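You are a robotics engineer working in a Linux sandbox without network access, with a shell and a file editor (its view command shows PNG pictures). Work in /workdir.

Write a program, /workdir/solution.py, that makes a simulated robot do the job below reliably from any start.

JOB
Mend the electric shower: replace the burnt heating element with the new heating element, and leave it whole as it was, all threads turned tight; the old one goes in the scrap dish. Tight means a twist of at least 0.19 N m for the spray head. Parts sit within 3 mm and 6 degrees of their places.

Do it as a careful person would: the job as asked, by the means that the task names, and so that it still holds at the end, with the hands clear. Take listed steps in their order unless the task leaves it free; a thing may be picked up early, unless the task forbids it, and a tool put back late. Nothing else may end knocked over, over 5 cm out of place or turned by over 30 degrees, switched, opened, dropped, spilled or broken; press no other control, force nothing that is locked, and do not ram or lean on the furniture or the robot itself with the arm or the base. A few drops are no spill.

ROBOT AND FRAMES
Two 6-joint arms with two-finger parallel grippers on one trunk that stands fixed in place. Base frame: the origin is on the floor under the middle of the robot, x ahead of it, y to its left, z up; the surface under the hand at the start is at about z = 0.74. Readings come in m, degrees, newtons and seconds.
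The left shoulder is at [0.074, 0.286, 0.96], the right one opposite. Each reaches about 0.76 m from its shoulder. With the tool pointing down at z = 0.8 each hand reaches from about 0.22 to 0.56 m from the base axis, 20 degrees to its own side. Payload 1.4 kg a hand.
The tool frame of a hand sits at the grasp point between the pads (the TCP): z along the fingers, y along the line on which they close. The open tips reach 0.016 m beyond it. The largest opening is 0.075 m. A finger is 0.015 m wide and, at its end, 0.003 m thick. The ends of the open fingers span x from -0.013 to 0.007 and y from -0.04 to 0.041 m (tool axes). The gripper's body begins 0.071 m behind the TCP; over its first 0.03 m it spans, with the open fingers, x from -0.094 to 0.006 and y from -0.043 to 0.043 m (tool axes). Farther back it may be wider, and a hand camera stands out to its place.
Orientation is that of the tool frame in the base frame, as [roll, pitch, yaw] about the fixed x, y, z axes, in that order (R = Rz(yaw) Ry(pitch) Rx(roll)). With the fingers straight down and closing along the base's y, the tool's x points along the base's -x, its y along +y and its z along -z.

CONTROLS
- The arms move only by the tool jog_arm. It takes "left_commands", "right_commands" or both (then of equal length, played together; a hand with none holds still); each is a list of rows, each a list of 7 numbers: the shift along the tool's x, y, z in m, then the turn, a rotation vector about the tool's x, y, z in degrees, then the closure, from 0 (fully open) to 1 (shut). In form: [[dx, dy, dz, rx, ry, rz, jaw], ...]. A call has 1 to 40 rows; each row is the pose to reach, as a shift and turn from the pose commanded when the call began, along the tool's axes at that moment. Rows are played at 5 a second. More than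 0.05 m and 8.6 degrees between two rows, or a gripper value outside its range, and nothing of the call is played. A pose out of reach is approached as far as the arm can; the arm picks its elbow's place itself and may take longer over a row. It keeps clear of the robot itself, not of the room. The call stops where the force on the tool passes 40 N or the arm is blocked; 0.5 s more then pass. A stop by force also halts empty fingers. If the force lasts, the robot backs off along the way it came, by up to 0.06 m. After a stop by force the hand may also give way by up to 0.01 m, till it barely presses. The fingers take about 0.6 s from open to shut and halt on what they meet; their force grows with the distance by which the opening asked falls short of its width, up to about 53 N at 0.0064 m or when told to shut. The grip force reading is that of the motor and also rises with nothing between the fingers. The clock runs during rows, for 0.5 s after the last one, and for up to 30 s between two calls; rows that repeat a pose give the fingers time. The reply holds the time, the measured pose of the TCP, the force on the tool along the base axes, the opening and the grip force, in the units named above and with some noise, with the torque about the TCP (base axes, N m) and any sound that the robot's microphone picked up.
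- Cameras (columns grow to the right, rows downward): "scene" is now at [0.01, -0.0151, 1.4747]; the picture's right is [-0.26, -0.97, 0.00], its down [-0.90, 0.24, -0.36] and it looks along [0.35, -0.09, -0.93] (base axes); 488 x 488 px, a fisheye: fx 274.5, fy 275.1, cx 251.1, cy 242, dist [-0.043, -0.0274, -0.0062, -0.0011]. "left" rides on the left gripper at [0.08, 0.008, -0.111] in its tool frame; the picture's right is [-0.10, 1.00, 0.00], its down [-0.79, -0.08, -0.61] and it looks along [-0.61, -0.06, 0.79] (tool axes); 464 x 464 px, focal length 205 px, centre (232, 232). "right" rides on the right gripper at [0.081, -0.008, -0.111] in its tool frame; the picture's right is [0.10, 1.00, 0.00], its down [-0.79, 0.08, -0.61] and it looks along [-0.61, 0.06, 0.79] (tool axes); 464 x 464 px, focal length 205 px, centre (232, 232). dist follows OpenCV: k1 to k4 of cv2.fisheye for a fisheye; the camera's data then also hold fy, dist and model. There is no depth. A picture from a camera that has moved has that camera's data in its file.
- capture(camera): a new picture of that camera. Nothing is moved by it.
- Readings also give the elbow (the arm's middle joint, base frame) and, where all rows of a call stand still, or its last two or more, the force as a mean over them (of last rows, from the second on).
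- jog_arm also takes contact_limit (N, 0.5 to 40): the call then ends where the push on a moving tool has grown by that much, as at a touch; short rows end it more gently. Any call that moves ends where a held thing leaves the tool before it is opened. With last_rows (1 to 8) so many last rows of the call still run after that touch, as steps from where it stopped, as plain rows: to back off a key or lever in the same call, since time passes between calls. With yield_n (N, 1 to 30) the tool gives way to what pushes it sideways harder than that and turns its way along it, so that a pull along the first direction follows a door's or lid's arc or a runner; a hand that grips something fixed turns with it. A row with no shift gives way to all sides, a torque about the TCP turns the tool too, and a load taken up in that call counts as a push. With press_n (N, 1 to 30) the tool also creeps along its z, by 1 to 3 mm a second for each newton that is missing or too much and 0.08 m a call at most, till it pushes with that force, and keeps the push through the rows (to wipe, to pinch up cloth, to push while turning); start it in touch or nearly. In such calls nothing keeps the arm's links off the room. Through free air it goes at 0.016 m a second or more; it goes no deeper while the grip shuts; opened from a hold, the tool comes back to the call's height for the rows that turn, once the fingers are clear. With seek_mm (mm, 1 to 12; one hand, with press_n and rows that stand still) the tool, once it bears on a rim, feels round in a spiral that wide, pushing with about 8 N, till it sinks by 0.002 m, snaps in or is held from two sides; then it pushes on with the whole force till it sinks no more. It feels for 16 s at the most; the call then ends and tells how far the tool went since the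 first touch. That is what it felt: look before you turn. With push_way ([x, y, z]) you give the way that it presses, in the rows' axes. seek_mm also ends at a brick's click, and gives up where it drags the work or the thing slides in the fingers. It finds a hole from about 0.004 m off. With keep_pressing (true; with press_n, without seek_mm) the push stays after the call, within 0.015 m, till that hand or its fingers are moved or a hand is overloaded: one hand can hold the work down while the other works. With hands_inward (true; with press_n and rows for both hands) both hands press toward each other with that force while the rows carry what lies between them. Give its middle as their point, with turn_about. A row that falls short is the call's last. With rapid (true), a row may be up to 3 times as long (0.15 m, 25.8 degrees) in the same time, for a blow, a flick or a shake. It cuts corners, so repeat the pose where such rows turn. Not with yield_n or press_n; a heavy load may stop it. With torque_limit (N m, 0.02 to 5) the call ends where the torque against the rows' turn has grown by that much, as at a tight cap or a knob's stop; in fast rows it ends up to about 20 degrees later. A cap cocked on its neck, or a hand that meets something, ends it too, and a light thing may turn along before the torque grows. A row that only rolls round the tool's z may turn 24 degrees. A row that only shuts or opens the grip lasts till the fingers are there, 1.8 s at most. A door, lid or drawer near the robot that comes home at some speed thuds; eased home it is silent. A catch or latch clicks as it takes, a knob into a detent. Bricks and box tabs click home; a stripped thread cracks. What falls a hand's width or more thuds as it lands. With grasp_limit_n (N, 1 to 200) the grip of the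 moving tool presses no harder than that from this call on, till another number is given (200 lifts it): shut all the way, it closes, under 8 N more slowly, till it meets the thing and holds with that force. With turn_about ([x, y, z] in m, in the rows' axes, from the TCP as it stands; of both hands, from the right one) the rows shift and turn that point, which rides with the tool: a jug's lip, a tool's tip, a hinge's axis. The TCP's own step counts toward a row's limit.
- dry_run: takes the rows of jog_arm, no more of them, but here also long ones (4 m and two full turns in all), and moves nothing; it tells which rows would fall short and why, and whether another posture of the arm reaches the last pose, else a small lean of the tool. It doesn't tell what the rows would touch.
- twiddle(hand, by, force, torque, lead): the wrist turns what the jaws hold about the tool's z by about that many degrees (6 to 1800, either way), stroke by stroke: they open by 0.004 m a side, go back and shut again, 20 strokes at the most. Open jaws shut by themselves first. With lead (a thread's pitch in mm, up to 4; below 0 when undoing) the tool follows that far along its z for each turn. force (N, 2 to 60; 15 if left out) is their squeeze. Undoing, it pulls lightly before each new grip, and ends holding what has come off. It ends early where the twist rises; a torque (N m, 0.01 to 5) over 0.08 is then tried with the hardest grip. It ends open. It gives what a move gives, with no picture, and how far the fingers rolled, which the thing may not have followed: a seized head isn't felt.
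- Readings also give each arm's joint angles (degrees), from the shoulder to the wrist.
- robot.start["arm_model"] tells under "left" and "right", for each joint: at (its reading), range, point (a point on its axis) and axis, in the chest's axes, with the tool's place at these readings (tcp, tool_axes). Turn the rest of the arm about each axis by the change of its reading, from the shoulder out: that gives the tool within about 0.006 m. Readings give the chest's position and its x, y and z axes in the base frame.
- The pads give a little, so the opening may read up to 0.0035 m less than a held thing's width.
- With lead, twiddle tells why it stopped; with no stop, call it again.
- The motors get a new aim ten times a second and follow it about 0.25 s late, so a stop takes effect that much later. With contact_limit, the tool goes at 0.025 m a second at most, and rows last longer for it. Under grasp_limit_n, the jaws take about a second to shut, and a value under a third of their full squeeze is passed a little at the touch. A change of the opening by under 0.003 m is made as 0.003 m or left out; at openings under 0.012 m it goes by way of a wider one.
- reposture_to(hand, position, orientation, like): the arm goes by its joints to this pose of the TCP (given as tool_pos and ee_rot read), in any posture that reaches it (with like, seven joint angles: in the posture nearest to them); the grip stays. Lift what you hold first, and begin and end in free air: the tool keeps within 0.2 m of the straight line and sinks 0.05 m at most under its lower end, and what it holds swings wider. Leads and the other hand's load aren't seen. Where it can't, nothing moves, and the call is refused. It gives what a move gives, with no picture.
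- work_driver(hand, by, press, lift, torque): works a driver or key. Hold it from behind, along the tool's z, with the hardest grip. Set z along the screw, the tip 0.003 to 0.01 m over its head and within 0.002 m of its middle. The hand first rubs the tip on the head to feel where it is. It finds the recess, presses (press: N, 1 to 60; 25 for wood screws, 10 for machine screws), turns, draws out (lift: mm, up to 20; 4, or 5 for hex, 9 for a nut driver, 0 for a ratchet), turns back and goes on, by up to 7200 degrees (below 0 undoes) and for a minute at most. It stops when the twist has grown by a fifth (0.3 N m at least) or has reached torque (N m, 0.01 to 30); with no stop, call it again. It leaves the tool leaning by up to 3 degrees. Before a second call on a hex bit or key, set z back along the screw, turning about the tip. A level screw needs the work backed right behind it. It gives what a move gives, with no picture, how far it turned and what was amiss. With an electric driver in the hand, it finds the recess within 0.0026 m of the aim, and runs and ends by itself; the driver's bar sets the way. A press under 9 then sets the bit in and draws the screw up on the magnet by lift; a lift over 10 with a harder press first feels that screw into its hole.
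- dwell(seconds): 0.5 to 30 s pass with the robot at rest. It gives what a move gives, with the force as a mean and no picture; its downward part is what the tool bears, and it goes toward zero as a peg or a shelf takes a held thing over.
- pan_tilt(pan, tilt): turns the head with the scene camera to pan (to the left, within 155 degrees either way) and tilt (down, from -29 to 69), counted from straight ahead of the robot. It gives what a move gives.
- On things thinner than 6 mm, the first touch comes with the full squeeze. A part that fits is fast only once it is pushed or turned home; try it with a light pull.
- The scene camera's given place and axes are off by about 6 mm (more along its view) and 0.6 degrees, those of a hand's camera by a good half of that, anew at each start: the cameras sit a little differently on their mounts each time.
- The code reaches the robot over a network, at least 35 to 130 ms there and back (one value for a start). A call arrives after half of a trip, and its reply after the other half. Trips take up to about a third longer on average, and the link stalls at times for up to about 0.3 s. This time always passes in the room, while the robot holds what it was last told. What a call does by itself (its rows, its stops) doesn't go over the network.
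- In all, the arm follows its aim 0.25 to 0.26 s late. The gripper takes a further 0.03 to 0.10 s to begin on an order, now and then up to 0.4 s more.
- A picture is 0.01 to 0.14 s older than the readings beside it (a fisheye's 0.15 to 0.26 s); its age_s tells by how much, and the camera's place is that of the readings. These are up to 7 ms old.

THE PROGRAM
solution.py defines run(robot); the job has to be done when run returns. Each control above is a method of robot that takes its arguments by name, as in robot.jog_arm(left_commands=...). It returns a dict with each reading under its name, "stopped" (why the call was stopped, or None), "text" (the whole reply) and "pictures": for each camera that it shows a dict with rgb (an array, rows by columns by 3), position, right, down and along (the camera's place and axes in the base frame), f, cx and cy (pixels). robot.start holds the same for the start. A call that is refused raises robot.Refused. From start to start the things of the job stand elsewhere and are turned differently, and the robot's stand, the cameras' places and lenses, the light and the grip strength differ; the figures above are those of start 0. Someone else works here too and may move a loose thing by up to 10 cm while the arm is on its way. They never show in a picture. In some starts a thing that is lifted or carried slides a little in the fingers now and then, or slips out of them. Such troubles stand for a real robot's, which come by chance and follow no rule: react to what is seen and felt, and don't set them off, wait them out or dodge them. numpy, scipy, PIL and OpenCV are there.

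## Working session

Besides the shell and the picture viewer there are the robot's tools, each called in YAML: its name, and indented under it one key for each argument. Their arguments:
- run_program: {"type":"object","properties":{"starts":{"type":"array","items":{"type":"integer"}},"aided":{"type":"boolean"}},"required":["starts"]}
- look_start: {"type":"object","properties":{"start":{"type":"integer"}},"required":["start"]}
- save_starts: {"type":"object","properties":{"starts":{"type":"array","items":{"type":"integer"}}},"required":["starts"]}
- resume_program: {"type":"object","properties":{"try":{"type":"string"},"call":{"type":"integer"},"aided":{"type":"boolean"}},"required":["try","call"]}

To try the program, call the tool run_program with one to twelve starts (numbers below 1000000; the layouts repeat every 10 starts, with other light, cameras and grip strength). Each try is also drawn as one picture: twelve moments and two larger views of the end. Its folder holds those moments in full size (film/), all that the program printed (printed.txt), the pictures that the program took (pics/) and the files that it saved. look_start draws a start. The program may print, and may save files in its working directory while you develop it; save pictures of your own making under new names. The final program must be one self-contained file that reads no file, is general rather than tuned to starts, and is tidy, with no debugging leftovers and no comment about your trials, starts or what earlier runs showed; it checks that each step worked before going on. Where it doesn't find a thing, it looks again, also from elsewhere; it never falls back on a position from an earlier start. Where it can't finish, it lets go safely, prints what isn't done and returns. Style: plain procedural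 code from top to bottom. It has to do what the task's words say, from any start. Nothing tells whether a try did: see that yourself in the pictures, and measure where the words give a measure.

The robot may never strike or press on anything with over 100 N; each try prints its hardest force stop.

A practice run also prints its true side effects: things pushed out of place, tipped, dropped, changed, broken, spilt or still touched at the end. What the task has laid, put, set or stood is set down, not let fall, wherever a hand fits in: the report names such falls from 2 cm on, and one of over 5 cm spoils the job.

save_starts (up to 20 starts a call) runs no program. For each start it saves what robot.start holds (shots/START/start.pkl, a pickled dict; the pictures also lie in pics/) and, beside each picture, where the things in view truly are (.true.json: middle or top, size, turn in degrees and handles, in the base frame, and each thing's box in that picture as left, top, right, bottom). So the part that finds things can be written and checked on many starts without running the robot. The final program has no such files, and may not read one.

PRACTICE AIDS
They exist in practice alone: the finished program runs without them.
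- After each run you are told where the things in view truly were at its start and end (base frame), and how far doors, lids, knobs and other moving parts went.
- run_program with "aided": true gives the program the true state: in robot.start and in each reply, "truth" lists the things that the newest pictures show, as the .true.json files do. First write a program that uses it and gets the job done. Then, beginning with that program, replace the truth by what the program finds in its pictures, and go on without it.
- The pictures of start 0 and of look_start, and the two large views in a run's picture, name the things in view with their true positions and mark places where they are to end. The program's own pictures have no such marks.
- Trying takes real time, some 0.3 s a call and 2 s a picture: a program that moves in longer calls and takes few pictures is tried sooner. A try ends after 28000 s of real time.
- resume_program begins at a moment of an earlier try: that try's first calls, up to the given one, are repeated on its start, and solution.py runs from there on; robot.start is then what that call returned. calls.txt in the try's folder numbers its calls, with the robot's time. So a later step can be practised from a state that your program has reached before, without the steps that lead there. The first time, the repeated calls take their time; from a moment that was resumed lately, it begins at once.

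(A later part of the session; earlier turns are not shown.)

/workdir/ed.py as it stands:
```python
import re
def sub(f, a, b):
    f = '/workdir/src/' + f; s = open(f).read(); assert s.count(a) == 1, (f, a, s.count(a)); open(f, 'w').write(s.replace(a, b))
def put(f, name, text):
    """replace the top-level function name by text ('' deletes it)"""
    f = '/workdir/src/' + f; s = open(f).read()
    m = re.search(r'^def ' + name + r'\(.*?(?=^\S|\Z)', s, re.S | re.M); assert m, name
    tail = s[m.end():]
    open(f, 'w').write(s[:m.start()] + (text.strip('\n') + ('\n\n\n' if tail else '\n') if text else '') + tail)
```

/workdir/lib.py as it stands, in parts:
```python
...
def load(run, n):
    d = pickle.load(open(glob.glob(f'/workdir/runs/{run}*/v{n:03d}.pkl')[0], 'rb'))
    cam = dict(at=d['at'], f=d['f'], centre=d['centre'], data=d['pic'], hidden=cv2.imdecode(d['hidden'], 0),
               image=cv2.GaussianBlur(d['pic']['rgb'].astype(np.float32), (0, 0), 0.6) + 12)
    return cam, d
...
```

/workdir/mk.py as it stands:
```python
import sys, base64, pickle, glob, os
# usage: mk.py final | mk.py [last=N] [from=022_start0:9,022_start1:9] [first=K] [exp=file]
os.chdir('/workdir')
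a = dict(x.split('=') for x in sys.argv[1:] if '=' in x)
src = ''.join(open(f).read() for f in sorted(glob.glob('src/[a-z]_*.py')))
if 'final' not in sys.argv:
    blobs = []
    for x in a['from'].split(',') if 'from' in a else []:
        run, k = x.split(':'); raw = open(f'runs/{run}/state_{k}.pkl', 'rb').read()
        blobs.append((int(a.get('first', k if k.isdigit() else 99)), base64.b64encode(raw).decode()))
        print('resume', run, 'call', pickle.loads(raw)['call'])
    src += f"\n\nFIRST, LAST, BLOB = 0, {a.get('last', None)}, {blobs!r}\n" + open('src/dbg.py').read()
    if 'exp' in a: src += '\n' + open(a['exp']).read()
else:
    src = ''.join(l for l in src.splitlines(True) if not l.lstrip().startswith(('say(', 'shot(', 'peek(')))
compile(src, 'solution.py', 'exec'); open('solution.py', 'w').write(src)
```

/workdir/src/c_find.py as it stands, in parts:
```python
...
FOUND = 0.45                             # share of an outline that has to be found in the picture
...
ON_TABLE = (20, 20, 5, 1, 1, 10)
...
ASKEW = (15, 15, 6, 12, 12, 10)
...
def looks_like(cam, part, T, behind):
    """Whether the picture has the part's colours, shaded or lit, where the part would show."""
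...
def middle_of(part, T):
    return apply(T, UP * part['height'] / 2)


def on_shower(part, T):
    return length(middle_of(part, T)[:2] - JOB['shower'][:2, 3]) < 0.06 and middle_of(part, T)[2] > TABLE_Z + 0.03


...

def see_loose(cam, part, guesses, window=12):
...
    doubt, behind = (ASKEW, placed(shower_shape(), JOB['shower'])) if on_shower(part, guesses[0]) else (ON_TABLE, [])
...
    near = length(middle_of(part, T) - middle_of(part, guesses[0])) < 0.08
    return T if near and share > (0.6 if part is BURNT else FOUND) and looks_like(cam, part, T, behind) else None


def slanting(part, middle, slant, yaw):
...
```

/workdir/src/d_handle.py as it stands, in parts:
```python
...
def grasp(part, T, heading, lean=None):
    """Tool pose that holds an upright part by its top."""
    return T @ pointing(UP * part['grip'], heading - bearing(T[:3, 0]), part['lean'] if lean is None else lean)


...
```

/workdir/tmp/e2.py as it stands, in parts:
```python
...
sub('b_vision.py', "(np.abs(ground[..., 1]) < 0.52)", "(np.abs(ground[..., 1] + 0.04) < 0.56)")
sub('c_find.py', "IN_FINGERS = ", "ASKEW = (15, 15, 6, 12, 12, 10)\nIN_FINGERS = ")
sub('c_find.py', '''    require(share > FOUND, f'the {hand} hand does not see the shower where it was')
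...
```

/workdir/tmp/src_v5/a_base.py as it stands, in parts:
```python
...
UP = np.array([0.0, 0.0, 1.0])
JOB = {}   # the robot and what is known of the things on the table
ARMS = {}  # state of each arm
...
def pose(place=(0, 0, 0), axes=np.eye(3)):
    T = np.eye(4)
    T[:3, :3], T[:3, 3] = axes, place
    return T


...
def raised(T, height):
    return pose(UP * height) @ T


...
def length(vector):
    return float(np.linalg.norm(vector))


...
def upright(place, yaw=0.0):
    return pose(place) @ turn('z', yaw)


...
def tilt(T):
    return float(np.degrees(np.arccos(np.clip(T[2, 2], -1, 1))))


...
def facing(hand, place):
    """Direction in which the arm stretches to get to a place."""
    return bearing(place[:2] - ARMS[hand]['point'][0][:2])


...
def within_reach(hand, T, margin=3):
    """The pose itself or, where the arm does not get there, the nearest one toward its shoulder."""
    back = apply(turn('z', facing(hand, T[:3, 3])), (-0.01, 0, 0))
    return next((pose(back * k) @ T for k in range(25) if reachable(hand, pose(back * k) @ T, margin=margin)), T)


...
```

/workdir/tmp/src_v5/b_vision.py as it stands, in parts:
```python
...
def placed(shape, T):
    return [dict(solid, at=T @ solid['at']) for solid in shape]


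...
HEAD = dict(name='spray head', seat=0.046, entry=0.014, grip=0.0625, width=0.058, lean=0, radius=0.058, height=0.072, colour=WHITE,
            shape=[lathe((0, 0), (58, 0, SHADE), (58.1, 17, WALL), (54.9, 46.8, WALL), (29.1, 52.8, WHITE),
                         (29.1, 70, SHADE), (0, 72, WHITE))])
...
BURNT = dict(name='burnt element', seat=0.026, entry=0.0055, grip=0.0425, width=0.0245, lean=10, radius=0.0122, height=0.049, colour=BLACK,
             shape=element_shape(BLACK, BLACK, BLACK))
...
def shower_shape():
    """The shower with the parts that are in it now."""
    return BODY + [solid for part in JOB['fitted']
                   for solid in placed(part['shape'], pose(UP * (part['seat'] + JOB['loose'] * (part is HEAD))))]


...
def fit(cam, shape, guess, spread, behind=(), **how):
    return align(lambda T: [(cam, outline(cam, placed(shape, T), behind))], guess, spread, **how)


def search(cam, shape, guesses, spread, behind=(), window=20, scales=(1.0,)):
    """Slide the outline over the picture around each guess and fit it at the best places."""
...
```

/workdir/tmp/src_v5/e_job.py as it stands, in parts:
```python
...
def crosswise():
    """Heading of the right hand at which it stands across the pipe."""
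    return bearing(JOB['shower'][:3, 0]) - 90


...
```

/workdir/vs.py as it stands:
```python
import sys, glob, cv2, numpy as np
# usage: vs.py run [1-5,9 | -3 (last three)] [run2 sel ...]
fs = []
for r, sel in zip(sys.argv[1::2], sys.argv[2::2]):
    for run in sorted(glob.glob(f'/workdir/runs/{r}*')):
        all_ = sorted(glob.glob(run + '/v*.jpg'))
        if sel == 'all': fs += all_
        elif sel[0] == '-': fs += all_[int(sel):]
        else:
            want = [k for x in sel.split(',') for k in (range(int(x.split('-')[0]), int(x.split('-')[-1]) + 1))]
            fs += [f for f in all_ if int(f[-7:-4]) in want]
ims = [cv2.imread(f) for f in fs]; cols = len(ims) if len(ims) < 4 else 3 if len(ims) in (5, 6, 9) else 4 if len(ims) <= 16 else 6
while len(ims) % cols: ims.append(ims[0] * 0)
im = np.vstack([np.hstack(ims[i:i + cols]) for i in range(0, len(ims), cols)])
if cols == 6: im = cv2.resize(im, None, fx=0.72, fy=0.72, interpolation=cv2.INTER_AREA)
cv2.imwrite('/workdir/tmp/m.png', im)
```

View /workdir/tmp/m.png

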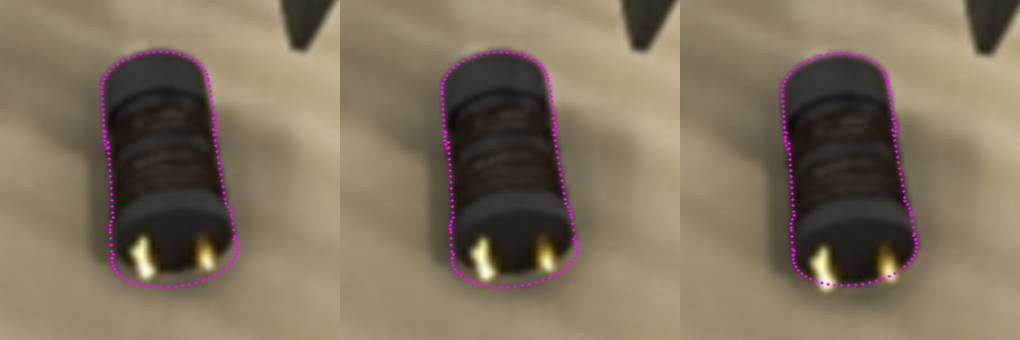

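```bash
cd /workdir; grep -n "def see_loose" -A13 src/c_find.py; python3 - <<'E'
from ed import *
put('c_find.py','see_loose','''
def see_loose(cam, part, guesses, window=12):
    """Pose of a loose part near one of the guesses, or None; further searches start from the best result so far."""
    doubt, behind = (ASKEW, placed(shower_shape(), JOB['shower'])) if on_shower(part, guesses[0]) else (ON_TABLE, [])
    T, share = search(cam, part['shape'], guesses, doubt, behind, window=window)
    for scales in ((1.0, 0.92, 1.08), (0.94, 1.06)):
        shift = (middle_of(part, T) - middle_of(part, guesses[0])) * (1, 1, 0)
        again = search(cam, part['shape'], [T] + [pose(shift) @ guess for guess in guesses], doubt, behind, 8, scales)
        T, share, guesses = *max((T, share), again, key=lambda result: result[1]), guesses[:1]
    near = length(middle_of(part, T) - middle_of(part, guesses[0])) < 0.08
    return T if near and share > (0.6 if part is BURNT else FOUND) and looks_like(cam, part, T, behind) else None
''')
E
cat > tmp/t2.py <<'E'
from lib import *
JOB['loose']=0; JOB['fitted']=[]; JOB['shower']=upright((2,2,0))
for a,b in ((25,26),(34,35)):
  G=load('049_start26',a)[1]['T']; cam,d=load('049_start26',b)
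  for dz in (0,0.003,-0.003,0.006):
    T=see_loose(cam,BURNT,[raised(G,dz)]); print(T[:3,3]*1000, round(tilt(T)), round(fit(cam,BURNT['shape'],T,ON_TABLE,reaches=(1,))[1],2))
E
python3 - < tmp/t2.py
```

```text
130:def see_loose(cam, part, guesses, window=12):
131-    """Pose of a loose part near one of the guesses, or None; a second search starts from the result of the first."""
132-    doubt, behind = (ASKEW, placed(shower_shape(), JOB['shower'])) if on_shower(part, guesses[0]) else (ON_TABLE, [])
133-    first = search(cam, part['shape'], guesses, doubt, behind, window=window)
134-    shift = (middle_of(part, first[0]) - middle_of(part, guesses[0])) * (1, 1, 0)
135-    second = search(cam, part['shape'], [first[0]] + [pose(shift) @ T for T in guesses], doubt, behind,
136-                    window=8, scales=(1.0, 0.92, 1.08))
137-    T, share = max(first, second, key=lambda result: result[1])
138-    near = length(middle_of(part, T) - middle_of(part, guesses[0])) < 0.08
139-    return T if near and share > (0.6 if part is BURNT else FOUND) and looks_like(cam, part, T, behind) else None
140-
141-
142-def slanting(part, middle, slant, yaw):
143-    return pose(middle) @ turn('yz', (slant, yaw)) @ pose(-UP * part['height'] / 2)
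[498.4  65.4 740.6] 90 0.89
[498.4  65.4 740.6] 90 0.89
[498.8  65.6 742.1] 92 0.9
[498.8  65.6 741.4] 90 0.89
[510.2  78.2 742.2] 92 0.94
[510.2  78.2 742.2] 92 0.94
[510.2  78.1 742.1] 92 0.94
[510.2  78.1 742.1] 92 0.94
```

```bash
cd /workdir; python3 - <<'E'
from ed import *
put('c_find.py','see_loose','''
def see_loose(cam, part, guesses, window=12):
    """Pose of a loose part near one of the guesses, or None; further searches start from the best result so far."""
    def improved(found, others, scales):
        again = search(cam, part['shape'], [found[0]] + others, doubt, behind, window=8, scales=scales)
        return max(found, again, key=lambda result: result[1])

    doubt, behind = (ASKEW, placed(shower_shape(), JOB['shower'])) if on_shower(part, guesses[0]) else (ON_TABLE, [])
    found = search(cam, part['shape'], guesses, doubt, behind, window=window)
    shift = (middle_of(part, found[0]) - middle_of(part, guesses[0])) * (1, 1, 0)
    found = improved(found, [pose(shift) @ T for T in guesses], (1.0, 0.92, 1.08))
    T, share = improved(found, [], (0.94, 1.06))
    near = length(middle_of(part, T) - middle_of(part, guesses[0])) < 0.08
    return T if near and share > (0.6 if part is BURNT else FOUND) and looks_like(cam, part, T, behind) else None
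''')
E
python3 - < tmp/t2.py | sed -n '1p;5p'
for s in 20 21 22; do echo start $s; grep "^== \(4\|5\|12\|13\|14\) " runs/049_start$s/log.txt | grep -o "^== [0-9]*\|\(electric\|spray hea\)[^|]*" | paste -s | sed 's/== /\n/g' | cut -c1-170; grep "twist_tight\|   loose" runs/049_start$s/log.txt | sed 's/.*T\[/T[/' | cut -c1-40 | paste -s; done
```

```text
[498.4  65.4 740.6] 90 0.89
[510.2  78.2 742.2] 92 0.94
start 20

4	electric  [0.375, -0.024, 0.77] y-74.0 t0 [0.74, 0.8] 	spray hea [0.38, -0.041, 0.822] y-74.0 t0 [0.786, 0.858] 	
5	electric  [0.378, -0.024, 0.77] y-73.0 t0 [0.74, 0.8] 	spray hea [0.325, -0.267, 0.776] y-7.0 t0 [0.74, 0.812] 	
12	electric  [0.37, -0.023, 0.77] y-72.0 t0 [0.74, 0.8] 	spray hea [0.325, -0.267, 0.776] y-7.0 t0 [0.74, 0.812] 	
13	electric  [0.37, -0.024, 0.77] y-71.0 t0 [0.74, 0.8] 	spray hea [0.376, -0.041, 0.83] y3.0 t0 [0.794, 0.866] 	
14	electric  [0.369, -0.025, 0.77] y-71.0 t0 [0.74, 0.8] 	spray hea [0.375, -0.042, 0.822] y2.0 t0 [0.786, 0.858] 
T[-0.04, 0.08, 0.23] w0.0567 	T[0.18, -0.11, 0.27] w0.0567 	T[0.14, -0.23, 0.38] w0.0567 	T[0.19, -0.12, 0.35] w0.0567 	T[0.1, -0.11, 0.34] w0.0567 	T[0.09, 0.05, 0.36] w0.0567 	T[0.04, 0.09, 0.32] w0.0567 	T[0.09, -0.09, 0.6] w0.0567 	   loose 0.0
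start 21

4	electric  [0.387, -0.022, 0.77] y-74.0 t0 [0.74, 0.8] 	spray hea [0.392, -0.039, 0.822] y-74.0 t0 [0.786, 0.858] 	
5	electric  [0.39, -0.02, 0.77] y-73.0 t0 [0.74, 0.801] 	spray hea [0.34, -0.263, 0.776] y-7.0 t0 [0.74, 0.812] 	
12	electric  [0.38, -0.02, 0.77] y-74.0 t0 [0.74, 0.8] 	spray hea [0.34, -0.263, 0.776] y-7.0 t0 [0.74, 0.812] 	
13	electric  [0.382, -0.021, 0.77] y-73.0 t0 [0.74, 0.8] 	spray hea [0.387, -0.038, 0.83] y1.0 t0 [0.794, 0.866] 	
14	electric  [0.381, -0.021, 0.77] y-74.0 t0 [0.74, 0.8] 	spray hea [0.386, -0.038, 0.822] y-15.0 t0 [0.786, 0.858] 
T[0.05, -0.02, 0.19] w0.0564 	T[0.02, 0.03, 0.29] w0.0564 	T[0.04, -0.01, 0.26] w0.0564 	T[0.15, 0.02, 0.31] w0.0564 	T[0.01, 0.05, 0.31] w0.0564 	T[0.29, -0.09, 0.33] w0.0564 	T[0.13, -0.17, 0.35] w0.0564 	T[0.2, -0.02, 0.65] w0.0564 	   loose 0.0
start 22

4	electric  [0.37, -0.024, 0.77] y-74.0 t0 [0.74, 0.8] 	spray hea [0.375, -0.041, 0.822] y-74.0 t0 [0.786, 0.858] 	
5	electric  [0.372, -0.023, 0.77] y-74.0 t0 [0.74, 0.801] 	spray hea [0.322, -0.264, 0.776] y-6.0 t0 [0.74, 0.812] 	
12	electric  [0.346, -0.031, 0.77] y-61.0 t0 [0.74, 0.8] 	spray hea [0.322, -0.264, 0.776] y-6.0 t0 [0.74, 0.812] 	
13	electric  [0.348, -0.033, 0.77] y-59.0 t0 [0.74, 0.8] 	spray hea [0.357, -0.048, 0.83] y16.0 t0 [0.794, 0.866] 	
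14	electric  [0.348, -0.032, 0.77] y-61.0 t0 [0.74, 0.8] 	spray hea [0.357, -0.047, 0.822] y14.0 t0 [0.786, 0.858] 
T[0.16, -0.04, 0.26] w0.0571 	T[0.21, -0.1, 0.26] w0.0571 	T[0.16, -0.14, 0.33] w0.0571 	T[0.24, -0.17, 0.39] w0.0571 	T[0.22, 0.05, 0.33] w0.0571 	T[-0.01, 0.05, 0.34] w0.0571 	T[0.31, -0.1, 0.57] w0.0571 	   loose 0.0
```

```bash
cd /workdir; for s in 14 15 16 20 21 22 23 24 26 27 28; do python3 - <<E
import re
log=open('runs/049_start$s/log.txt').read(); log=log[log.index('== 13 '):log.index('== 14 ')]
out=[]
for l in log.splitlines():
    m=re.search(r' t\d+ (\S+) r .*T\[.*?, .*?, (.*?)\]',l)
    if m and 'stroke' in m[1]: out.append(('b' if 'grip_anew' in m[1] else 't' if 'twist' in m[1] else 's')+str(round(float(m[2])*100))+('!' if 'stopped' in l or 'torque' in l else ''))
print($s,' '.join(out))
E
done; grep -h "crack\|strip" runs/049*/log.txt | head -3
```

```text
14 s4 b-2 s2 b0 s6 b1 s5 b-1 s3 b1 s6 b-6 s1 b-4 s9 b0 s-9! t23 t26 t26 t32 t35 t34 t39 t61
15 s3 b-2 s3 b-1 s6 b-5 s4 b-5 s3 b-3 s4 b-5 s4 b-3 s10 b-2 s-16! t28 t29 t34 t33 t35 t32 t58
16 s0 b-3 s4 b-2 s6 b-3 s4 b-1 s4 b-7 s9 b1 s7 b-4 s4 b-4 s-11! t25 t28 t30 t35 t39 t31 t30 t53
20 s4 b-2 s2 b-5 s5 b0 s7 b-1 s6 b-3 s10 b-2 s6 b0 s5 b-5 s-12! t23 t27 t38 t35 t34 t36 t32 t60
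21 s0 b-2 s5 b-5 s0 b-4 s6 b-5 s5 b3 s-1 b-3 s10 b-4 s4 b0 s-15! t19 t29 t26 t31 t31 t33 t35 t65
22 s6 b-1 s2 b-3 s4 b-4 s4 b-1 s6 b-5 s6 b-4 s6 b-3 s4 b-3 s-15! t26 t26 t33 t39 t33 t34 t57
23 s8 b-3 s9 b0 s6 b-5 s4 b-4 s7 b1 s6 b-4 s4 b-2 s2 b-3 s-9! t27 t25 t33 t31 t33 t42 t35 t67
24 s4 b-6 s3 b-2 s8 b0 s4 b-1 s1 b-4 s4 b-5 s-2 b-6 s6 b-2 s-7! t24 t28 t34 t35 t35 t40 t38 t60
26 s3 b-1 s6 b-5 s5 b1 s8 b-4 s3 b-3 s4 b-5 s8 b-5 s-1 b-1 s-11! t26 t27 t31 t32 t34 t33 t37 t58
27 s7 b-4 s4 b-2 s4 b-3 s7 b-4 s4 b-2 s5 b-2 s7 b0 s5 b-3 s-10! t21 t28 t33 t25 t30 t40 t30 t50
28 s3 b0 s7 b-2 s2 b4 s12 b-5 s-2 b1 s7 b-3 s5 b-2 s3 b-4 s-14! t21 t24 t31 t30 t31 t31 t37 t54
```

```bash
cd /workdir; python3 mk.py; cp -r src tmp/src_v6; df -h . | tail -1; du -sh runs
```

```text
/dev/vda        252G  5.2G   76G   7% /
3.7G	runs
```

run_program:
  starts: [29,25,30,31,32,33,34,35,36,37,38,39]
  aided: true

```text
start 29: the program ran to its end; ended at 567 s after 391 calls; force stops 0; side effects: none; picture: runs/050_start29/film.png
truly, at the start (base frame, m): electric shower middle [0.513, -0.078, 0.77], turned -102.0 degrees; new heating element middle [0.473, -0.317, 0.771], turned -67.0 degrees; spray head middle [0.509, -0.095, 0.822], turned -102.0 degrees; scrap dish top [0.505, 0.179, 0.744], turned -69.0 degrees; card holder middle [0.473, -0.317, 0.747], turned -67.0 degrees; scrap dish middle [0.505, 0.179, 0.752], turned -69.0 degrees
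truly, at the end (base frame, m): electric shower middle [0.512, -0.078, 0.77], turned -101.0 degrees; spray head middle [0.508, -0.095, 0.822], turned -26.0 degrees; burnt heating element middle [0.499, 0.178, 0.757], turned -48.0 degrees; scrap dish top [0.505, 0.179, 0.744], turned -69.0 degrees; card holder middle [0.47, -0.318, 0.747], turned -67.0 degrees; scrap dish middle [0.505, 0.179, 0.752], turned -69.0 degrees
truly, parts that move: kitchen light switch slides from 0 (shut) to 4 (open) mm: -0 at the start, -0 to -0 on the way, -0 at the end
The shower is mended.

start 25: the program ran to its end; ended at 647 s after 431 calls; force stops 0; side effects: none; picture: runs/050_start25/film.png
truly, at the start (base frame, m): electric shower middle [0.493, -0.101, 0.77], turned -110.0 degrees; new heating element middle [0.497, -0.357, 0.771], turned -100.0 degrees; spray head middle [0.487, -0.117, 0.822], turned -110.0 degrees; scrap dish top [0.505, 0.119, 0.744], turned -93.0 degrees; card holder middle [0.497, -0.357, 0.747], turned -100.0 degrees; scrap dish middle [0.505, 0.119, 0.752], turned -93.0 degrees
truly, at the end (base frame, m): electric shower middle [0.489, -0.102, 0.77], turned -110.0 degrees; spray head middle [0.483, -0.118, 0.822], turned -14.0 degrees; burnt heating element middle [0.496, 0.113, 0.757], turned -46.0 degrees; scrap dish top [0.505, 0.119, 0.744], turned -93.0 degrees; card holder middle [0.495, -0.357, 0.747], turned -100.0 degrees; scrap dish middle [0.505, 0.119, 0.752], turned -93.0 degrees
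truly, parts that move: kitchen light switch slides from 0 (shut) to 4 (open) mm: -0 at the start, -0 to -0 on the way, -0 at the end
Trouble in the step "put on the spray head": a move was stopped: stopped in row 8 (right hand): the held thing left the tool; the commanded pose is now the measured one
Trouble in the step "put the shower back": a move was stopped: stopped in row 13 (right hand): the held thing left the tool; the commanded pose is now the measured one
Trouble in the step "put the shower back": the right hand does not see the shower where it was
The shower is mended.

start 30: the program ran to its end; ended at 614 s after 428 calls; force stops 0; side effects: none; picture: runs/050_start30/film.png
truly, at the start (base frame, m): electric shower middle [0.537, -0.132, 0.77], turned -80.0 degrees; new heating element middle [0.512, -0.335, 0.771], turned -67.0 degrees; spray head middle [0.54, -0.15, 0.822], turned -80.0 degrees; scrap dish top [0.483, 0.173, 0.744], turned -76.0 degrees; card holder middle [0.512, -0.335, 0.747], turned -67.0 degrees; scrap dish middle [0.483, 0.173, 0.752], turned -76.0 degrees
truly, at the end (base frame, m): electric shower middle [0.527, -0.134, 0.77], turned -80.0 degrees; spray head middle [0.53, -0.152, 0.822], turned 13.0 degrees; burnt heating element middle [0.483, 0.181, 0.757], turned -44.0 degrees; scrap dish top [0.483, 0.173, 0.744], turned -76.0 degrees; card holder middle [0.508, -0.335, 0.747], turned -67.0 degrees; scrap dish middle [0.483, 0.173, 0.752], turned -76.0 degrees
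truly, parts that move: kitchen light switch slides from 0 (shut) to 4 (open) mm: -0 at the start, -0 to -0 on the way, -0 at the end
Trouble in the step "put on the spray head": a move was stopped: stopped in row 5 (right hand): the held thing left the tool; the commanded pose is now the measured one
The shower is mended.

start 31: the program ran to its end; ended at 224 s after 146 calls; force stops 0; side effects: none; picture: runs/050_start31/film.png
truly, at the start (base frame, m): electric shower middle [0.499, -0.131, 0.77], turned -97.0 degrees; new heating element middle [0.526, -0.285, 0.752], turned -91.0 degrees; spray head middle [0.497, -0.148, 0.822], turned -97.0 degrees; scrap dish top [0.508, 0.172, 0.744], turned -88.0 degrees; card holder middle [0.457, -0.311, 0.747], turned -88.0 degrees; scrap dish middle [0.508, 0.172, 0.752], turned -88.0 degrees
truly, at the end (base frame, m): electric shower middle [0.394, -0.025, 0.77], turned -74.0 degrees; baffle plate middle [0.357, -0.193, 0.752], turned 44.0 degrees; new heating element middle [0.526, -0.285, 0.752], turned -91.0 degrees; heating chamber middle [0.398, -0.042, 0.793], turned -74.0 degrees; spray head middle [0.339, -0.25, 0.789], turned -5.0 degrees; scrap dish top [0.508, 0.172, 0.744], turned -88.0 degrees; card holder middle [0.457, -0.311, 0.747], turned -88.0 degrees; scrap dish middle [0.508, 0.172, 0.752], turned -88.0 degrees
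Trouble in the step "take off the baffle plate": the fingers missed the baffle plate
Trouble in the step "take off the baffle plate": the fingers missed the baffle plate
Trouble in the step "take off the baffle plate": the fingers missed the baffle plate
Trouble in the step "take off the baffle plate": the fingers missed the baffle plate
Not done: take off the baffle plate, take off the heating chamber, pull out the burnt element, lay the burnt element in the dish, fit the new element, fit the heating chamber, fit the baffle plate, put on the spray head, screw the spray head tight, put the shower back, take the hands away

start 32: the program ran to its end; ended at 579 s after 376 calls; force stops 0; side effects: none; picture: runs/050_start32/film.png
truly, at the start (base frame, m): electric shower middle [0.514, -0.123, 0.77], turned -72.0 degrees; new heating element middle [0.494, -0.371, 0.771], turned -103.0 degrees; spray head middle [0.52, -0.14, 0.822], turned -72.0 degrees; scrap dish top [0.525, 0.112, 0.744], turned -111.0 degrees; card holder middle [0.494, -0.371, 0.747], turned -103.0 degrees; scrap dish middle [0.525, 0.112, 0.752], turned -111.0 degrees
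truly, at the end (base frame, m): electric shower middle [0.508, -0.125, 0.77], turned -72.0 degrees; spray head middle [0.514, -0.142, 0.822], turned 5.0 degrees; burnt heating element middle [0.53, 0.118, 0.757], turned -49.0 degrees; scrap dish top [0.525, 0.112, 0.744], turned -111.0 degrees; card holder middle [0.492, -0.371, 0.747], turned -103.0 degrees; scrap dish middle [0.525, 0.112, 0.752], turned -111.0 degrees
truly, parts that move: kitchen light switch slides from 0 (shut) to 4 (open) mm: -0 at the start, -0 to -0 on the way, -0 at the end
The shower is mended.

start 33: the program ran to its end; ended at 601 s after 395 calls; force stops 0; side effects: none; picture: runs/050_start33/film.png
truly, at the start (base frame, m): electric shower middle [0.504, -0.083, 0.77], turned -94.0 degrees; new heating element middle [0.464, -0.263, 0.771], turned -89.0 degrees; spray head middle [0.503, -0.101, 0.822], turned -94.0 degrees; scrap dish top [0.486, 0.239, 0.744], turned -64.0 degrees; card holder middle [0.464, -0.263, 0.747], turned -89.0 degrees; scrap dish middle [0.486, 0.239, 0.752], turned -64.0 degrees
truly, at the end (base frame, m): electric shower middle [0.496, -0.083, 0.77], turned -94.0 degrees; spray head middle [0.495, -0.101, 0.822], turned -19.0 degrees; burnt heating element middle [0.482, 0.236, 0.757], turned -38.0 degrees; scrap dish top [0.486, 0.239, 0.744], turned -64.0 degrees; card holder middle [0.462, -0.264, 0.747], turned -89.0 degrees; scrap dish middle [0.486, 0.239, 0.752], turned -64.0 degrees
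truly, parts that move: kitchen light switch slides from 0 (shut) to 4 (open) mm: -0 at the start, -0 to -0 on the way, -0 at the end
The shower is mended.

start 34: the program ran to its end; ended at 609 s after 407 calls; force stops 0; side effects: none; picture: runs/050_start34/film.png
truly, at the start (base frame, m): electric shower middle [0.518, -0.066, 0.77], turned -108.0 degrees; new heating element middle [0.417, -0.336, 0.752], turned 77.0 degrees; spray head middle [0.513, -0.083, 0.822], turned -108.0 degrees; scrap dish top [0.476, 0.182, 0.744], turned -101.0 degrees; scrap dish middle [0.476, 0.182, 0.752], turned -101.0 degrees; card holder middle [0.51, -0.271, 0.747], turned -104.0 degrees
truly, at the end (base frame, m): electric shower middle [0.511, -0.069, 0.77], turned -107.0 degrees; spray head middle [0.506, -0.086, 0.822], turned -33.0 degrees; burnt heating element middle [0.469, 0.176, 0.757], turned -41.0 degrees; scrap dish top [0.476, 0.182, 0.744], turned -101.0 degrees; scrap dish middle [0.476, 0.182, 0.752], turned -101.0 degrees; card holder middle [0.51, -0.271, 0.747], turned -104.0 degrees
truly, parts that move: kitchen light switch slides from 0 (shut) to 4 (open) mm: -0 at the start, -0 to -0 on the way, -0 at the end
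The shower is mended.

start 35: the program ran to its end; ended at 548 s after 371 calls; force stops 0; side effects: none; picture: runs/050_start35/film.png
truly, at the start (base frame, m): electric shower middle [0.493, -0.101, 0.77], turned -110.0 degrees; new heating element middle [0.497, -0.357, 0.771], turned -100.0 degrees; spray head middle [0.487, -0.117, 0.822], turned -110.0 degrees; scrap dish top [0.505, 0.119, 0.744], turned -93.0 degrees; card holder middle [0.497, -0.357, 0.747], turned -100.0 degrees; scrap dish middle [0.505, 0.119, 0.752], turned -93.0 degrees
truly, at the end (base frame, m): electric shower middle [0.488, -0.101, 0.77], turned -109.0 degrees; spray head middle [0.482, -0.118, 0.822], turned -34.0 degrees; burnt heating element middle [0.502, 0.122, 0.757], turned -47.0 degrees; scrap dish top [0.505, 0.119, 0.744], turned -93.0 degrees; card holder middle [0.493, -0.359, 0.747], turned -100.0 degrees; scrap dish middle [0.505, 0.119, 0.752], turned -93.0 degrees
truly, parts that move: kitchen light switch slides from 0 (shut) to 4 (open) mm: -0 at the start, -0 to -0 on the way, -0 at the end
The shower is mended.

start 36: the program ran to its end; ended at 629 s after 416 calls; force stops 0; side effects: none; picture: runs/050_start36/film.png
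truly, at the start (base frame, m): electric shower middle [0.502, 0.048, 0.77], turned -88.0 degrees; new heating element middle [0.549, -0.175, 0.752], turned 57.0 degrees; spray head middle [0.502, 0.03, 0.822], turned -88.0 degrees; scrap dish top [0.475, 0.285, 0.744], turned -84.0 degrees; scrap dish middle [0.475, 0.285, 0.752], turned -84.0 degrees; card holder middle [0.443, -0.194, 0.747], turned -93.0 degrees
truly, at the end (base frame, m): electric shower middle [0.498, 0.05, 0.77], turned -87.0 degrees; spray head middle [0.498, 0.032, 0.822], turned -12.0 degrees; burnt heating element middle [0.47, 0.286, 0.757], turned 89.0 degrees; scrap dish top [0.475, 0.285, 0.744], turned -84.0 degrees; scrap dish middle [0.475, 0.285, 0.752], turned -84.0 degrees; card holder middle [0.443, -0.194, 0.747], turned -93.0 degrees
truly, parts that move: kitchen light switch slides from 0 (shut) to 4 (open) mm: -0 at the start, -0 to -0 on the way, -0 at the end
The shower is mended.

start 37: the program ran to its end; ended at 580 s after 376 calls; force stops 0; side effects: none; picture: runs/050_start37/film.png
truly, at the start (base frame, m): electric shower middle [0.508, -0.085, 0.77], turned -103.0 degrees; new heating element middle [0.488, -0.265, 0.771], turned -115.0 degrees; spray head middle [0.505, -0.102, 0.822], turned -103.0 degrees; scrap dish top [0.482, 0.206, 0.744], turned -78.0 degrees; card holder middle [0.488, -0.265, 0.747], turned -115.0 degrees; scrap dish middle [0.482, 0.206, 0.752], turned -78.0 degrees
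truly, at the end (base frame, m): electric shower middle [0.502, -0.086, 0.77], turned -102.0 degrees; spray head middle [0.498, -0.103, 0.822], turned -27.0 degrees; burnt heating element middle [0.483, 0.208, 0.757], turned -42.0 degrees; scrap dish top [0.482, 0.206, 0.744], turned -78.0 degrees; card holder middle [0.485, -0.266, 0.747], turned -115.0 degrees; scrap dish middle [0.482, 0.206, 0.752], turned -78.0 degrees
truly, parts that move: kitchen light switch slides from 0 (shut) to 4 (open) mm: -0 at the start, -0 to -0 on the way, -0 at the end
The shower is mended.

start 38: the program ran to its end; ended at 607 s after 417 calls; force stops 0; side effects: none; picture: runs/050_start38/film.png
truly, at the start (base frame, m): electric shower middle [0.503, -0.029, 0.77], turned -105.0 degrees; new heating element middle [0.361, -0.157, 0.752], turned -30.0 degrees; spray head middle [0.498, -0.047, 0.822], turned -105.0 degrees; scrap dish top [0.479, 0.195, 0.744], turned -90.0 degrees; card holder middle [0.501, -0.256, 0.747], turned -87.0 degrees; scrap dish middle [0.479, 0.195, 0.752], turned -90.0 degrees
truly, at the end (base frame, m): electric shower middle [0.493, -0.031, 0.77], turned -104.0 degrees; spray head middle [0.489, -0.048, 0.822], turned -32.0 degrees; burnt heating element middle [0.472, 0.188, 0.757], turned -41.0 degrees; scrap dish top [0.479, 0.195, 0.744], turned -90.0 degrees; card holder middle [0.501, -0.256, 0.747], turned -87.0 degrees; scrap dish middle [0.479, 0.195, 0.752], turned -90.0 degrees
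truly, parts that move: kitchen light switch slides from 0 (shut) to 4 (open) mm: -0 at the start, -0 to -0 on the way, -0 at the end
The shower is mended.

start 39: the program ran to its end; ended at 564 s after 377 calls; force stops 0; side effects: none; picture: runs/050_start39/film.png
truly, at the start (base frame, m): electric shower middle [0.513, -0.078, 0.77], turned -102.0 degrees; new heating element middle [0.473, -0.317, 0.771], turned -67.0 degrees; spray head middle [0.509, -0.095, 0.822], turned -102.0 degrees; scrap dish top [0.505, 0.179, 0.744], turned -69.0 degrees; scrap dish middle [0.505, 0.179, 0.752], turned -69.0 degrees; card holder middle [0.473, -0.317, 0.747], turned -67.0 degrees
truly, at the end (base frame, m): electric shower middle [0.513, -0.084, 0.77], turned -101.0 degrees; spray head middle [0.51, -0.101, 0.822], turned -27.0 degrees; burnt heating element middle [0.508, 0.185, 0.757], turned -44.0 degrees; scrap dish top [0.505, 0.179, 0.744], turned -69.0 degrees; card holder middle [0.471, -0.317, 0.747], turned -67.0 degrees; scrap dish middle [0.505, 0.179, 0.752], turned -69.0 degrees
truly, parts that move: kitchen light switch slides from 0 (shut) to 4 (open) mm: -0 at the start, -0 to -0 on the way, -0 at the end
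The shower is mended.
```

```bash
cd /workdir; awk '/^== 5 /,/^== 5r3 /' runs/050_start31/log.txt | grep -v "  dry" | sed 's/lag.*F\[/F[/; s/T\[.*\] w0/w0/; s/new heati[^|]*|//; s/| scrap.*//' | cut -c1-250 | head -60; python3 vs.py 050_start31 -16
```

```text
== 5 call 95 t=163.9 electric  [0.394, -0.025, 0.77] y-74.0 t0 [0.74, 0.801] | baffle pl [0.357, -0.193, 0.752] y44.0 t180 [0.74, 0.765] |  heating c [0.399, -0.042, 0.793] y-74.0 t0 [0.765, 0.821] | spray hea [0.339, -0.25, 0.789] y-5.0 t14 [0.737, 
  #96 t165 take_off_baffle/grip_seated/jaws r n1 p[ 322.3 -263.6  861.1] F[-0.3, 0.4, -0.6] w0.046 
  #97 t168 take_off_baffle/grip_seated/travel r n10 p[392.2 -32.7 893.9] F[2.3, 1.4, 1.1] w0.046 
v16 take_off_baffle/grip_seated/see_shower share 0.57 [382.6 -40.9 742.6] yaw106.1 tilt[ 0.5 -0.3]
v17 take_off_baffle/grip_seated/see_shower share 0.57 [382.7 -40.9 742.6] yaw106.1 tilt[ 0.5 -0.3]
  #99 t170 take_off_baffle/grip_seated/settle r n3 p[394.1 -30.8 863.9] F[1.4, 0.7, 0.8] w0.046 
  #100 t171 take_off_baffle/grip_seated r n1 p[394.1 -31.7 853.3] F[-0.9, 0.5, -0.4] w0.046 
  #101 t172 close_on/grip/jaws r n1 p[393.8 -32.1 850.4] F[-0.3, -0.9, -0.6] w0.0 
TROUBLE take off the baffle plate the fingers missed the baffle plate
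  #102 t173 get_clear/relax l n1 p[372.2  50.3 765.7] F[0.1, 0.0, -1.7] w0.0263 
  #102 t173 get_clear/relax r n1 p[392.9 -32.6 850.8] F[0.8, -0.2, -0.1] w0.0 
  #103 t174 get_clear/jaws r n1 p[392.7 -33.  850.8] F[-0.1, 0.2, -1.2] w0.025 
  #104 t175 get_clear r n3 p[388.3 -35.  879.1] F[1.8, 1.1, -0.6] w0.025 
  #105 t176 get_clear/jaws l n1 p[371.6  50.3 765.2] F[2.0, -1.3, 0.1] w0.0514 
  #106 t177 get_clear l n3 p[368.4  69.9 786.4] F[0.7, -1.2, -0.5] w0.0514 
  #107 t178 get_clear/lift r n2 p[388.  -35.8 901.4] F[0.1, -0.4, -0.5] w0.025 
  #108 t181 get_clear/lift l n8 p[366.1  71.2 898.1] F[0.8, 0.6, -0.2] w0.0514 
== 5r2 call 108 t=180.6 electric  [0.394, -0.025, 0.77] y-74.0 t0 [0.74, 0.8] | baffle pl [0.357, -0.193, 0.752] y44.0 t180 [0.74, 0.765] |  heating c [0.398, -0.042, 0.793] y-74.0 t0 [0.765, 0.821] | spray hea [0.339, -0.25, 0.789] y-5.0 t14 [0.737,
  #109 t182 take_off_baffle/grip_seated/jaws r n1 p[388.2 -35.8 901.7] F[1.3, -0.2, 0.1] w0.046 
  #110 t183 take_off_baffle/grip_seated/travel r n2 p[394.7 -32.4 896.5] F[1.3, 1.0, 0.9] w0.046 
v18 take_off_baffle/grip_seated/see_shower share 0.58 [382.  -41.7 741.2] yaw105.4 tilt[ 0.7 -0. ]
v19 take_off_baffle/grip_seated/see_shower share 0.58 [382.1 -41.7 741.2] yaw105.4 tilt[ 0.6 -0. ]
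  #112 t185 take_off_baffle/grip_seated/settle r n3 p[394.5 -31.2 862.2] F[1.3, 0.0, -0.4] w0.046 
  #113 t186 take_off_baffle/grip_seated r n1 p[394.4 -31.  851.8] F[0.0, 0.3, 0.7] w0.046 
  #114 t187 close_on/grip/jaws r n1 p[394.  -31.2 851.7] F[0.8, -0.1, 0.3] w0.0 
TROUBLE take off the baffle plate the fingers missed the baffle plate
  #115 t188 get_clear/relax l n1 p[366.1  71.2 898.5] F[-0.4, -0.2, -0.4] w0.0514 
  #115 t188 get_clear/relax r n1 p[393.8 -31.6 852. ] F[2.0, 1.0, -0.1] w0.0 
  #116 t189 get_clear/jaws r n1 p[393.7 -31.6 851.6] F[-0.5, 0.0, 0.5] w0.025 
  #117 t190 get_clear r n3 p[389.  -34.4 878.4] F[-0.4, 0.0, -0.5] w0.025 
  #118 t191 get_clear/jaws l n1 p[366.2  71.7 898.4] F[-0.9, 0.1, -0.7] w0.075 
  #119 t192 get_clear/lift r n2 p[387.6 -34.6 899.5] F[-1.1, 0.4, 0.1] w0.025 
  #120 t193 get_clear/lift l n1 p[366.2  71.7 899.7] F[0.7, 0.7, -0.7] w0.075 
== 5r3 call 120 t=193.2 electric  [0.394, -0.025, 0.77] y-74.0 t0 [0.74, 0.8] | baffle pl [0.357, -0.193, 0.752] y44.0 t180 [0.74, 0.765] |  heating c [0.398, -0.042, 0.793] y-74.0 t0 [0.765, 0.821] | spray hea [0.339, -0.25, 0.789] y-5.0 t14 [0.737,
```

View /workdir/tmp/m.png

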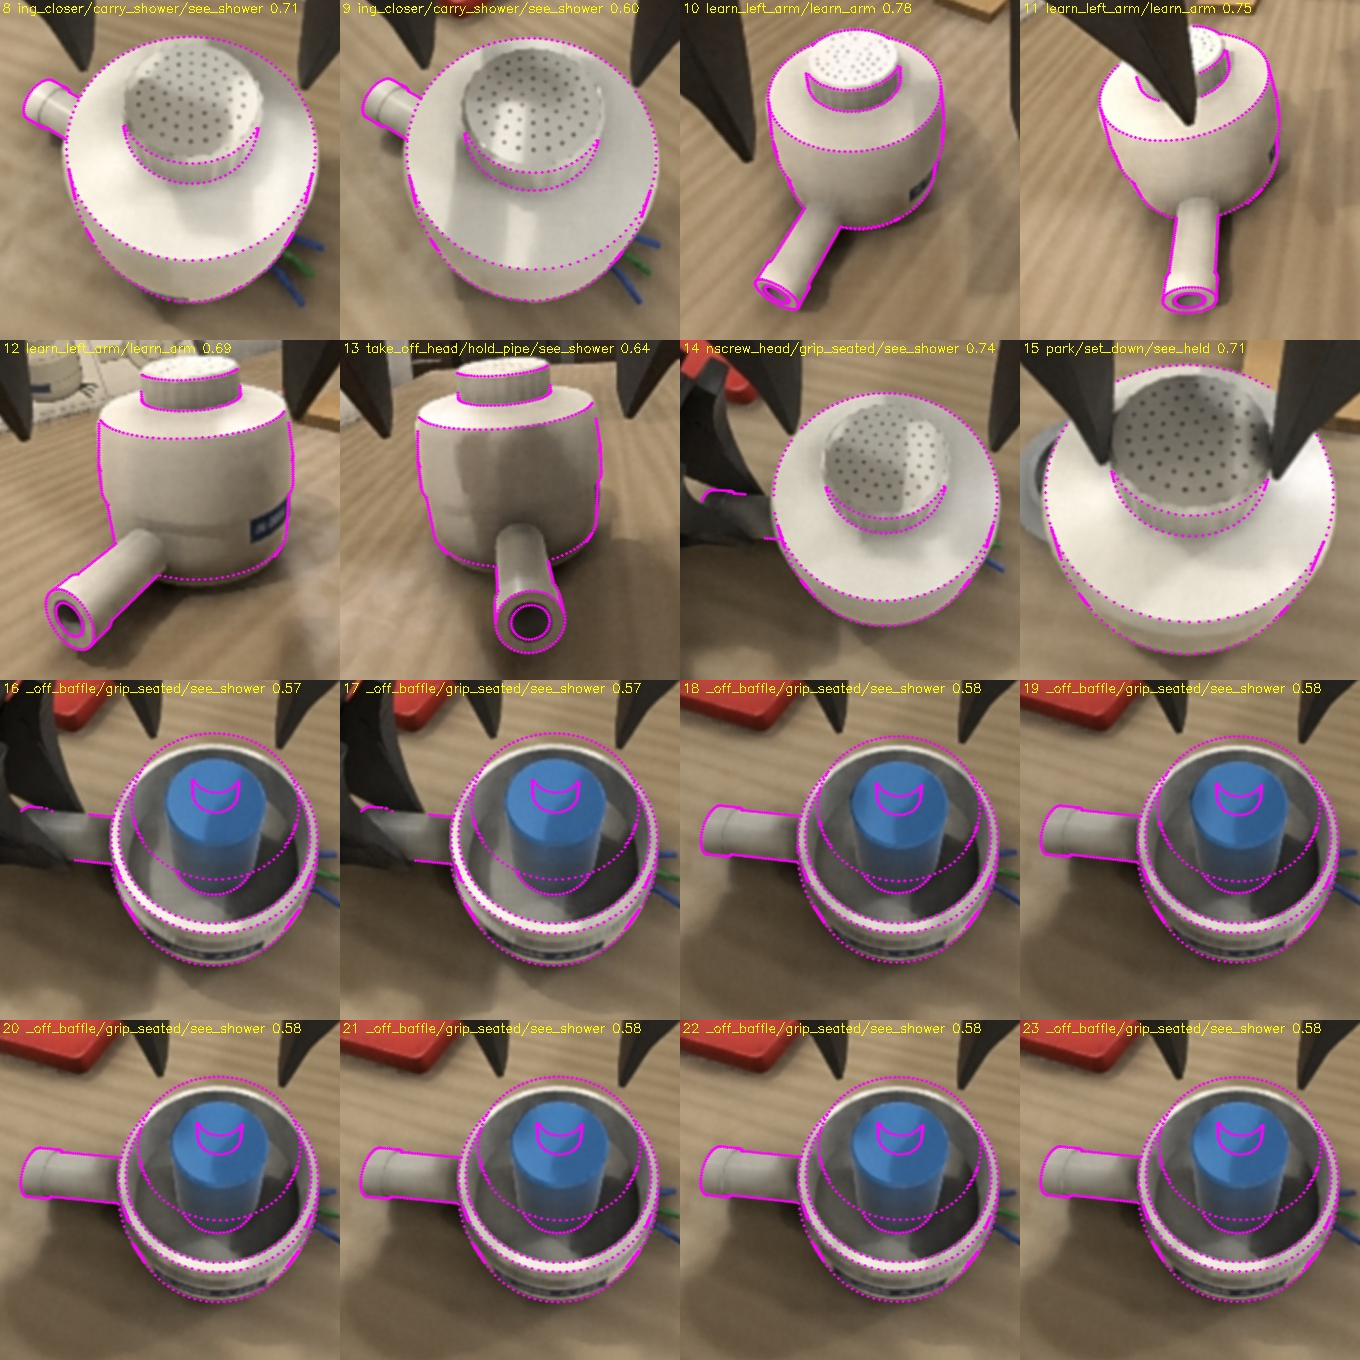

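```bash
cd /workdir; for r in 050_start31 050_start32 050_start30; do awk '/^== 4 /,/^== 5 /' runs/$r/log.txt | grep -v "  dry" | tail -9 | head -8| sed 's/T\[.*\] w0/w0/' | cut -c1-230; done; grep -h "rise" runs/049*/log.txt runs/050*/log.txt | awk '{printf "%.1f ", $2}'; ls runs/050_start31/film | head -20
```

```text
  #90 t156 take_off_head/unscrew_head r n6 p[394.2 -33.1 887.6] lag[ 1.  -1.1 -7.9][-0.6  0.  -0.1] F[0.4, 0.0, -1.3] w0.0554 
   rise 17.7737749665281
   lean -0.1650508514812464 62.05559810058534
  #91 t160 park/set_down/carry r n19 p[ 326.3 -264.1  843.1] lag[ 0.3  0.2 15. ][ 0.2 -0.1  0.2] F[-0.8, -2.0, 13.0] w0.0554 
v15 park/set_down/see_held share 0.71 [ 315.9 -263.2  760.9] yaw98.0 tilt[-2.5 -1.7]
  #93 t162 put_aside/park/set_down r n4 p[ 322.7 -264.3  839.8] lag[-1.4 -0.1 22.2][ 1.1 -0.1  0.5] F[-2.6, -2.2, 14.3] w0.0554 
  #94 t162 set_down/let_go/jaws r n1 p[ 322.  -264.5  823.8] lag[-2.1 -0.3  6.2][1.  1.1 0.4] F[0.1, -0.3, 4.3] w0.075 
  #95 t164 park/set_down/lift r n4 p[ 321.9 -263.   860.8] lag[-1.5  1.3 -2.1][1.1 0.6 0.3] F[-0.1, -0.3, -0.5] w0.075 
  #90 t163 take_off_head/unscrew_head r n6 p[382.2 -39.3 893. ] lag[ 0.5  0.4 -2.5][-0.2  0.1 -0. ] F[-1.8, -0.4, -1.5] w0.0558 
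   rise 22.975676168117133
   lean 0.11019639091347048 64.0606065518864
  #91 t167 park/set_down/carry r n19 p[ 322.7 -267.2  832.5] lag[0.6 0.3 2. ][-0.1 -0.1  0.1] F[-0.2, 0.0, 0.2] w0.0558 
v15 park/set_down/see_held share 0.73 [ 322.9 -265.5  760.5] yaw97.4 tilt[ 0.5 -0.1]
  #93 t169 put_aside/park/set_down r n5 p[ 319.6 -267.1  811.3] lag[0.3 0.6 3.5][0.1 0.  0.1] F[-0.1, 0.6, 1.2] w0.0558 
  #94 t170 set_down/let_go/jaws r n1 p[ 320.1 -267.2  811. ] lag[0.8 0.5 3.2][ 0.2 -0.2  0.2] F[-0.1, -0.5, 0.0] w0.0748 
  #95 t172 park/set_down/lift r n4 p[ 318.8 -267.2  850.8] lag[-0.2  0.5 -2.4][0.1 0.1 0.3] F[0.4, 0.9, 0.4] w0.0748 
  #88 t156 take_off_head/unscrew_head r n6 p[386.9 -33.9 887.2] lag[ 0.2 -1.8 -7.2][-0.5  0.2 -0.2] F[0.4, -0.1, -2.1] w0.0556 
   rise 17.24045571609567
   lean 0.1770772846080067 63.288431318682555
  #89 t161 park/set_down/carry r n19 p[ 329.6 -266.9  829. ] lag[-0.5  0.   0. ][-0.2  0.1  0.2] F[0.7, 0.3, -0.2] w0.0556 
v16 park/set_down/see_held share 0.75 [ 325.5 -264.8  753.8] yaw97.5 tilt[ 0.3 -0.1]
  #91 t163 put_aside/park/set_down r n5 p[ 325.1 -267.1  814.7] lag[1.2 1.  3.8][ 0.1 -0.1 -0. ] F[0.2, 1.0, 1.0] w0.0555 
  #92 t164 set_down/let_go/jaws r n1 p[ 326.3 -267.5  814.5] lag[2.4 0.6 3.6][ 0.1 -0.4 -0. ] F[0.6, -1.0, 0.7] w0.0745 
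  #93 t165 park/set_down/lift r n3 p[ 323.5 -268.1  854.3] lag[-0.1  0.1 -2.4][0.  0.2 0.1] F[-0.1, -0.5, -2.0] w0.0745 
18.1 17.9 18.8 17.8 19.2 19.6 17.8 16.6 19.0 19.0 18.8 19.3 17.8 19.7 17.2 17.8 23.0 20.9 20.6 19.5 17.1 19.6 17.1 20.2 00_0s.png
01_16s.png
02_34s.png
03_46s.png
04_64s.png
05_83s.png
06_102s.png
07_126s.png
08_154s.png
09_171s.png
10_201s.png
11_224s.png
```

```bash
cd /workdir; cat > tmp/t2.py <<'E'
from lib import *
for f in sorted(glob.glob('/workdir/runs/0[45][09]_*/state_4.pkl')):
    s=pickle.load(open(f,'rb')); ARMS.update(s['arms']); JOB.update(s['job']); out=[]
    for m in (0.012,0.02,0.028):
        for head in (crosswise()+40, facing('right',JOB['shower'][:3,3])):
            T=grasp(HEAD,JOB['shower']@pose(UP*(0.1+m)),head); out.append(round(length(within_reach('right',T)[:3,3]-T[:3,3])*1000))
    print(f[14:25],JOB['shower'][:2,3]*1000,out)
E
python3 - < tmp/t2.py
```

```text
049_start14 [377.8 -42.4] [0, 0, 0, 0, 0, 0]
049_start15 [380.2 -40. ] [0, 0, 0, 0, 0, 0]
049_start16 [370.3 -41.1] [0, 0, 0, 0, 0, 0]
049_start20 [381.5 -39.3] [0, 0, 0, 0, 0, 0]
049_start21 [380.8 -39.1] [0, 0, 0, 0, 0, 0]
049_start22 [378.1 -40.9] [0, 0, 0, 0, 0, 0]
049_start23 [380.8 -41. ] [0, 0, 0, 0, 0, 0]
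049_start24 [382.1 -38.2] [0, 0, 0, 0, 0, 0]
049_start26 [371.7 -40.9] [0, 0, 0, 0, 0, 0]
049_start27 [381.4 -39.3] [0, 0, 0, 0, 0, 0]
049_start28 [383.1 -41.5] [0, 0, 0, 0, 0, 0]
049_start29 [386.1 -38.7] [0, 0, 0, 0, 0, 0]
050_start25 [380.8 -38. ] [0, 0, 0, 0, 0, 0]
050_start29 [383.3 -35.3] [0, 0, 0, 0, 0, 0]
050_start30 [382.4 -37. ] [0, 0, 0, 0, 0, 0]
050_start31 [381.7 -41.3] [0, 0, 0, 0, 0, 0]
050_start32 [381.5 -38.9] [0, 0, 0, 0, 0, 0]
050_start33 [379.5 -41. ] [0, 0, 0, 0, 0, 0]
050_start34 [381.  -39.2] [0, 0, 0, 0, 0, 0]
050_start35 [380.3 -39.5] [0, 0, 0, 0, 0, 0]
050_start36 [370.3 -41.1] [0, 0, 0, 0, 0, 0]
050_start37 [380.2 -41.5] [0, 0, 0, 0, 0, 0]
050_start38 [380.  -42.2] [0, 0, 0, 0, 0, 0]
050_start39 [384.  -34.4] [0, 0, 0, 0, 0, 0]
```

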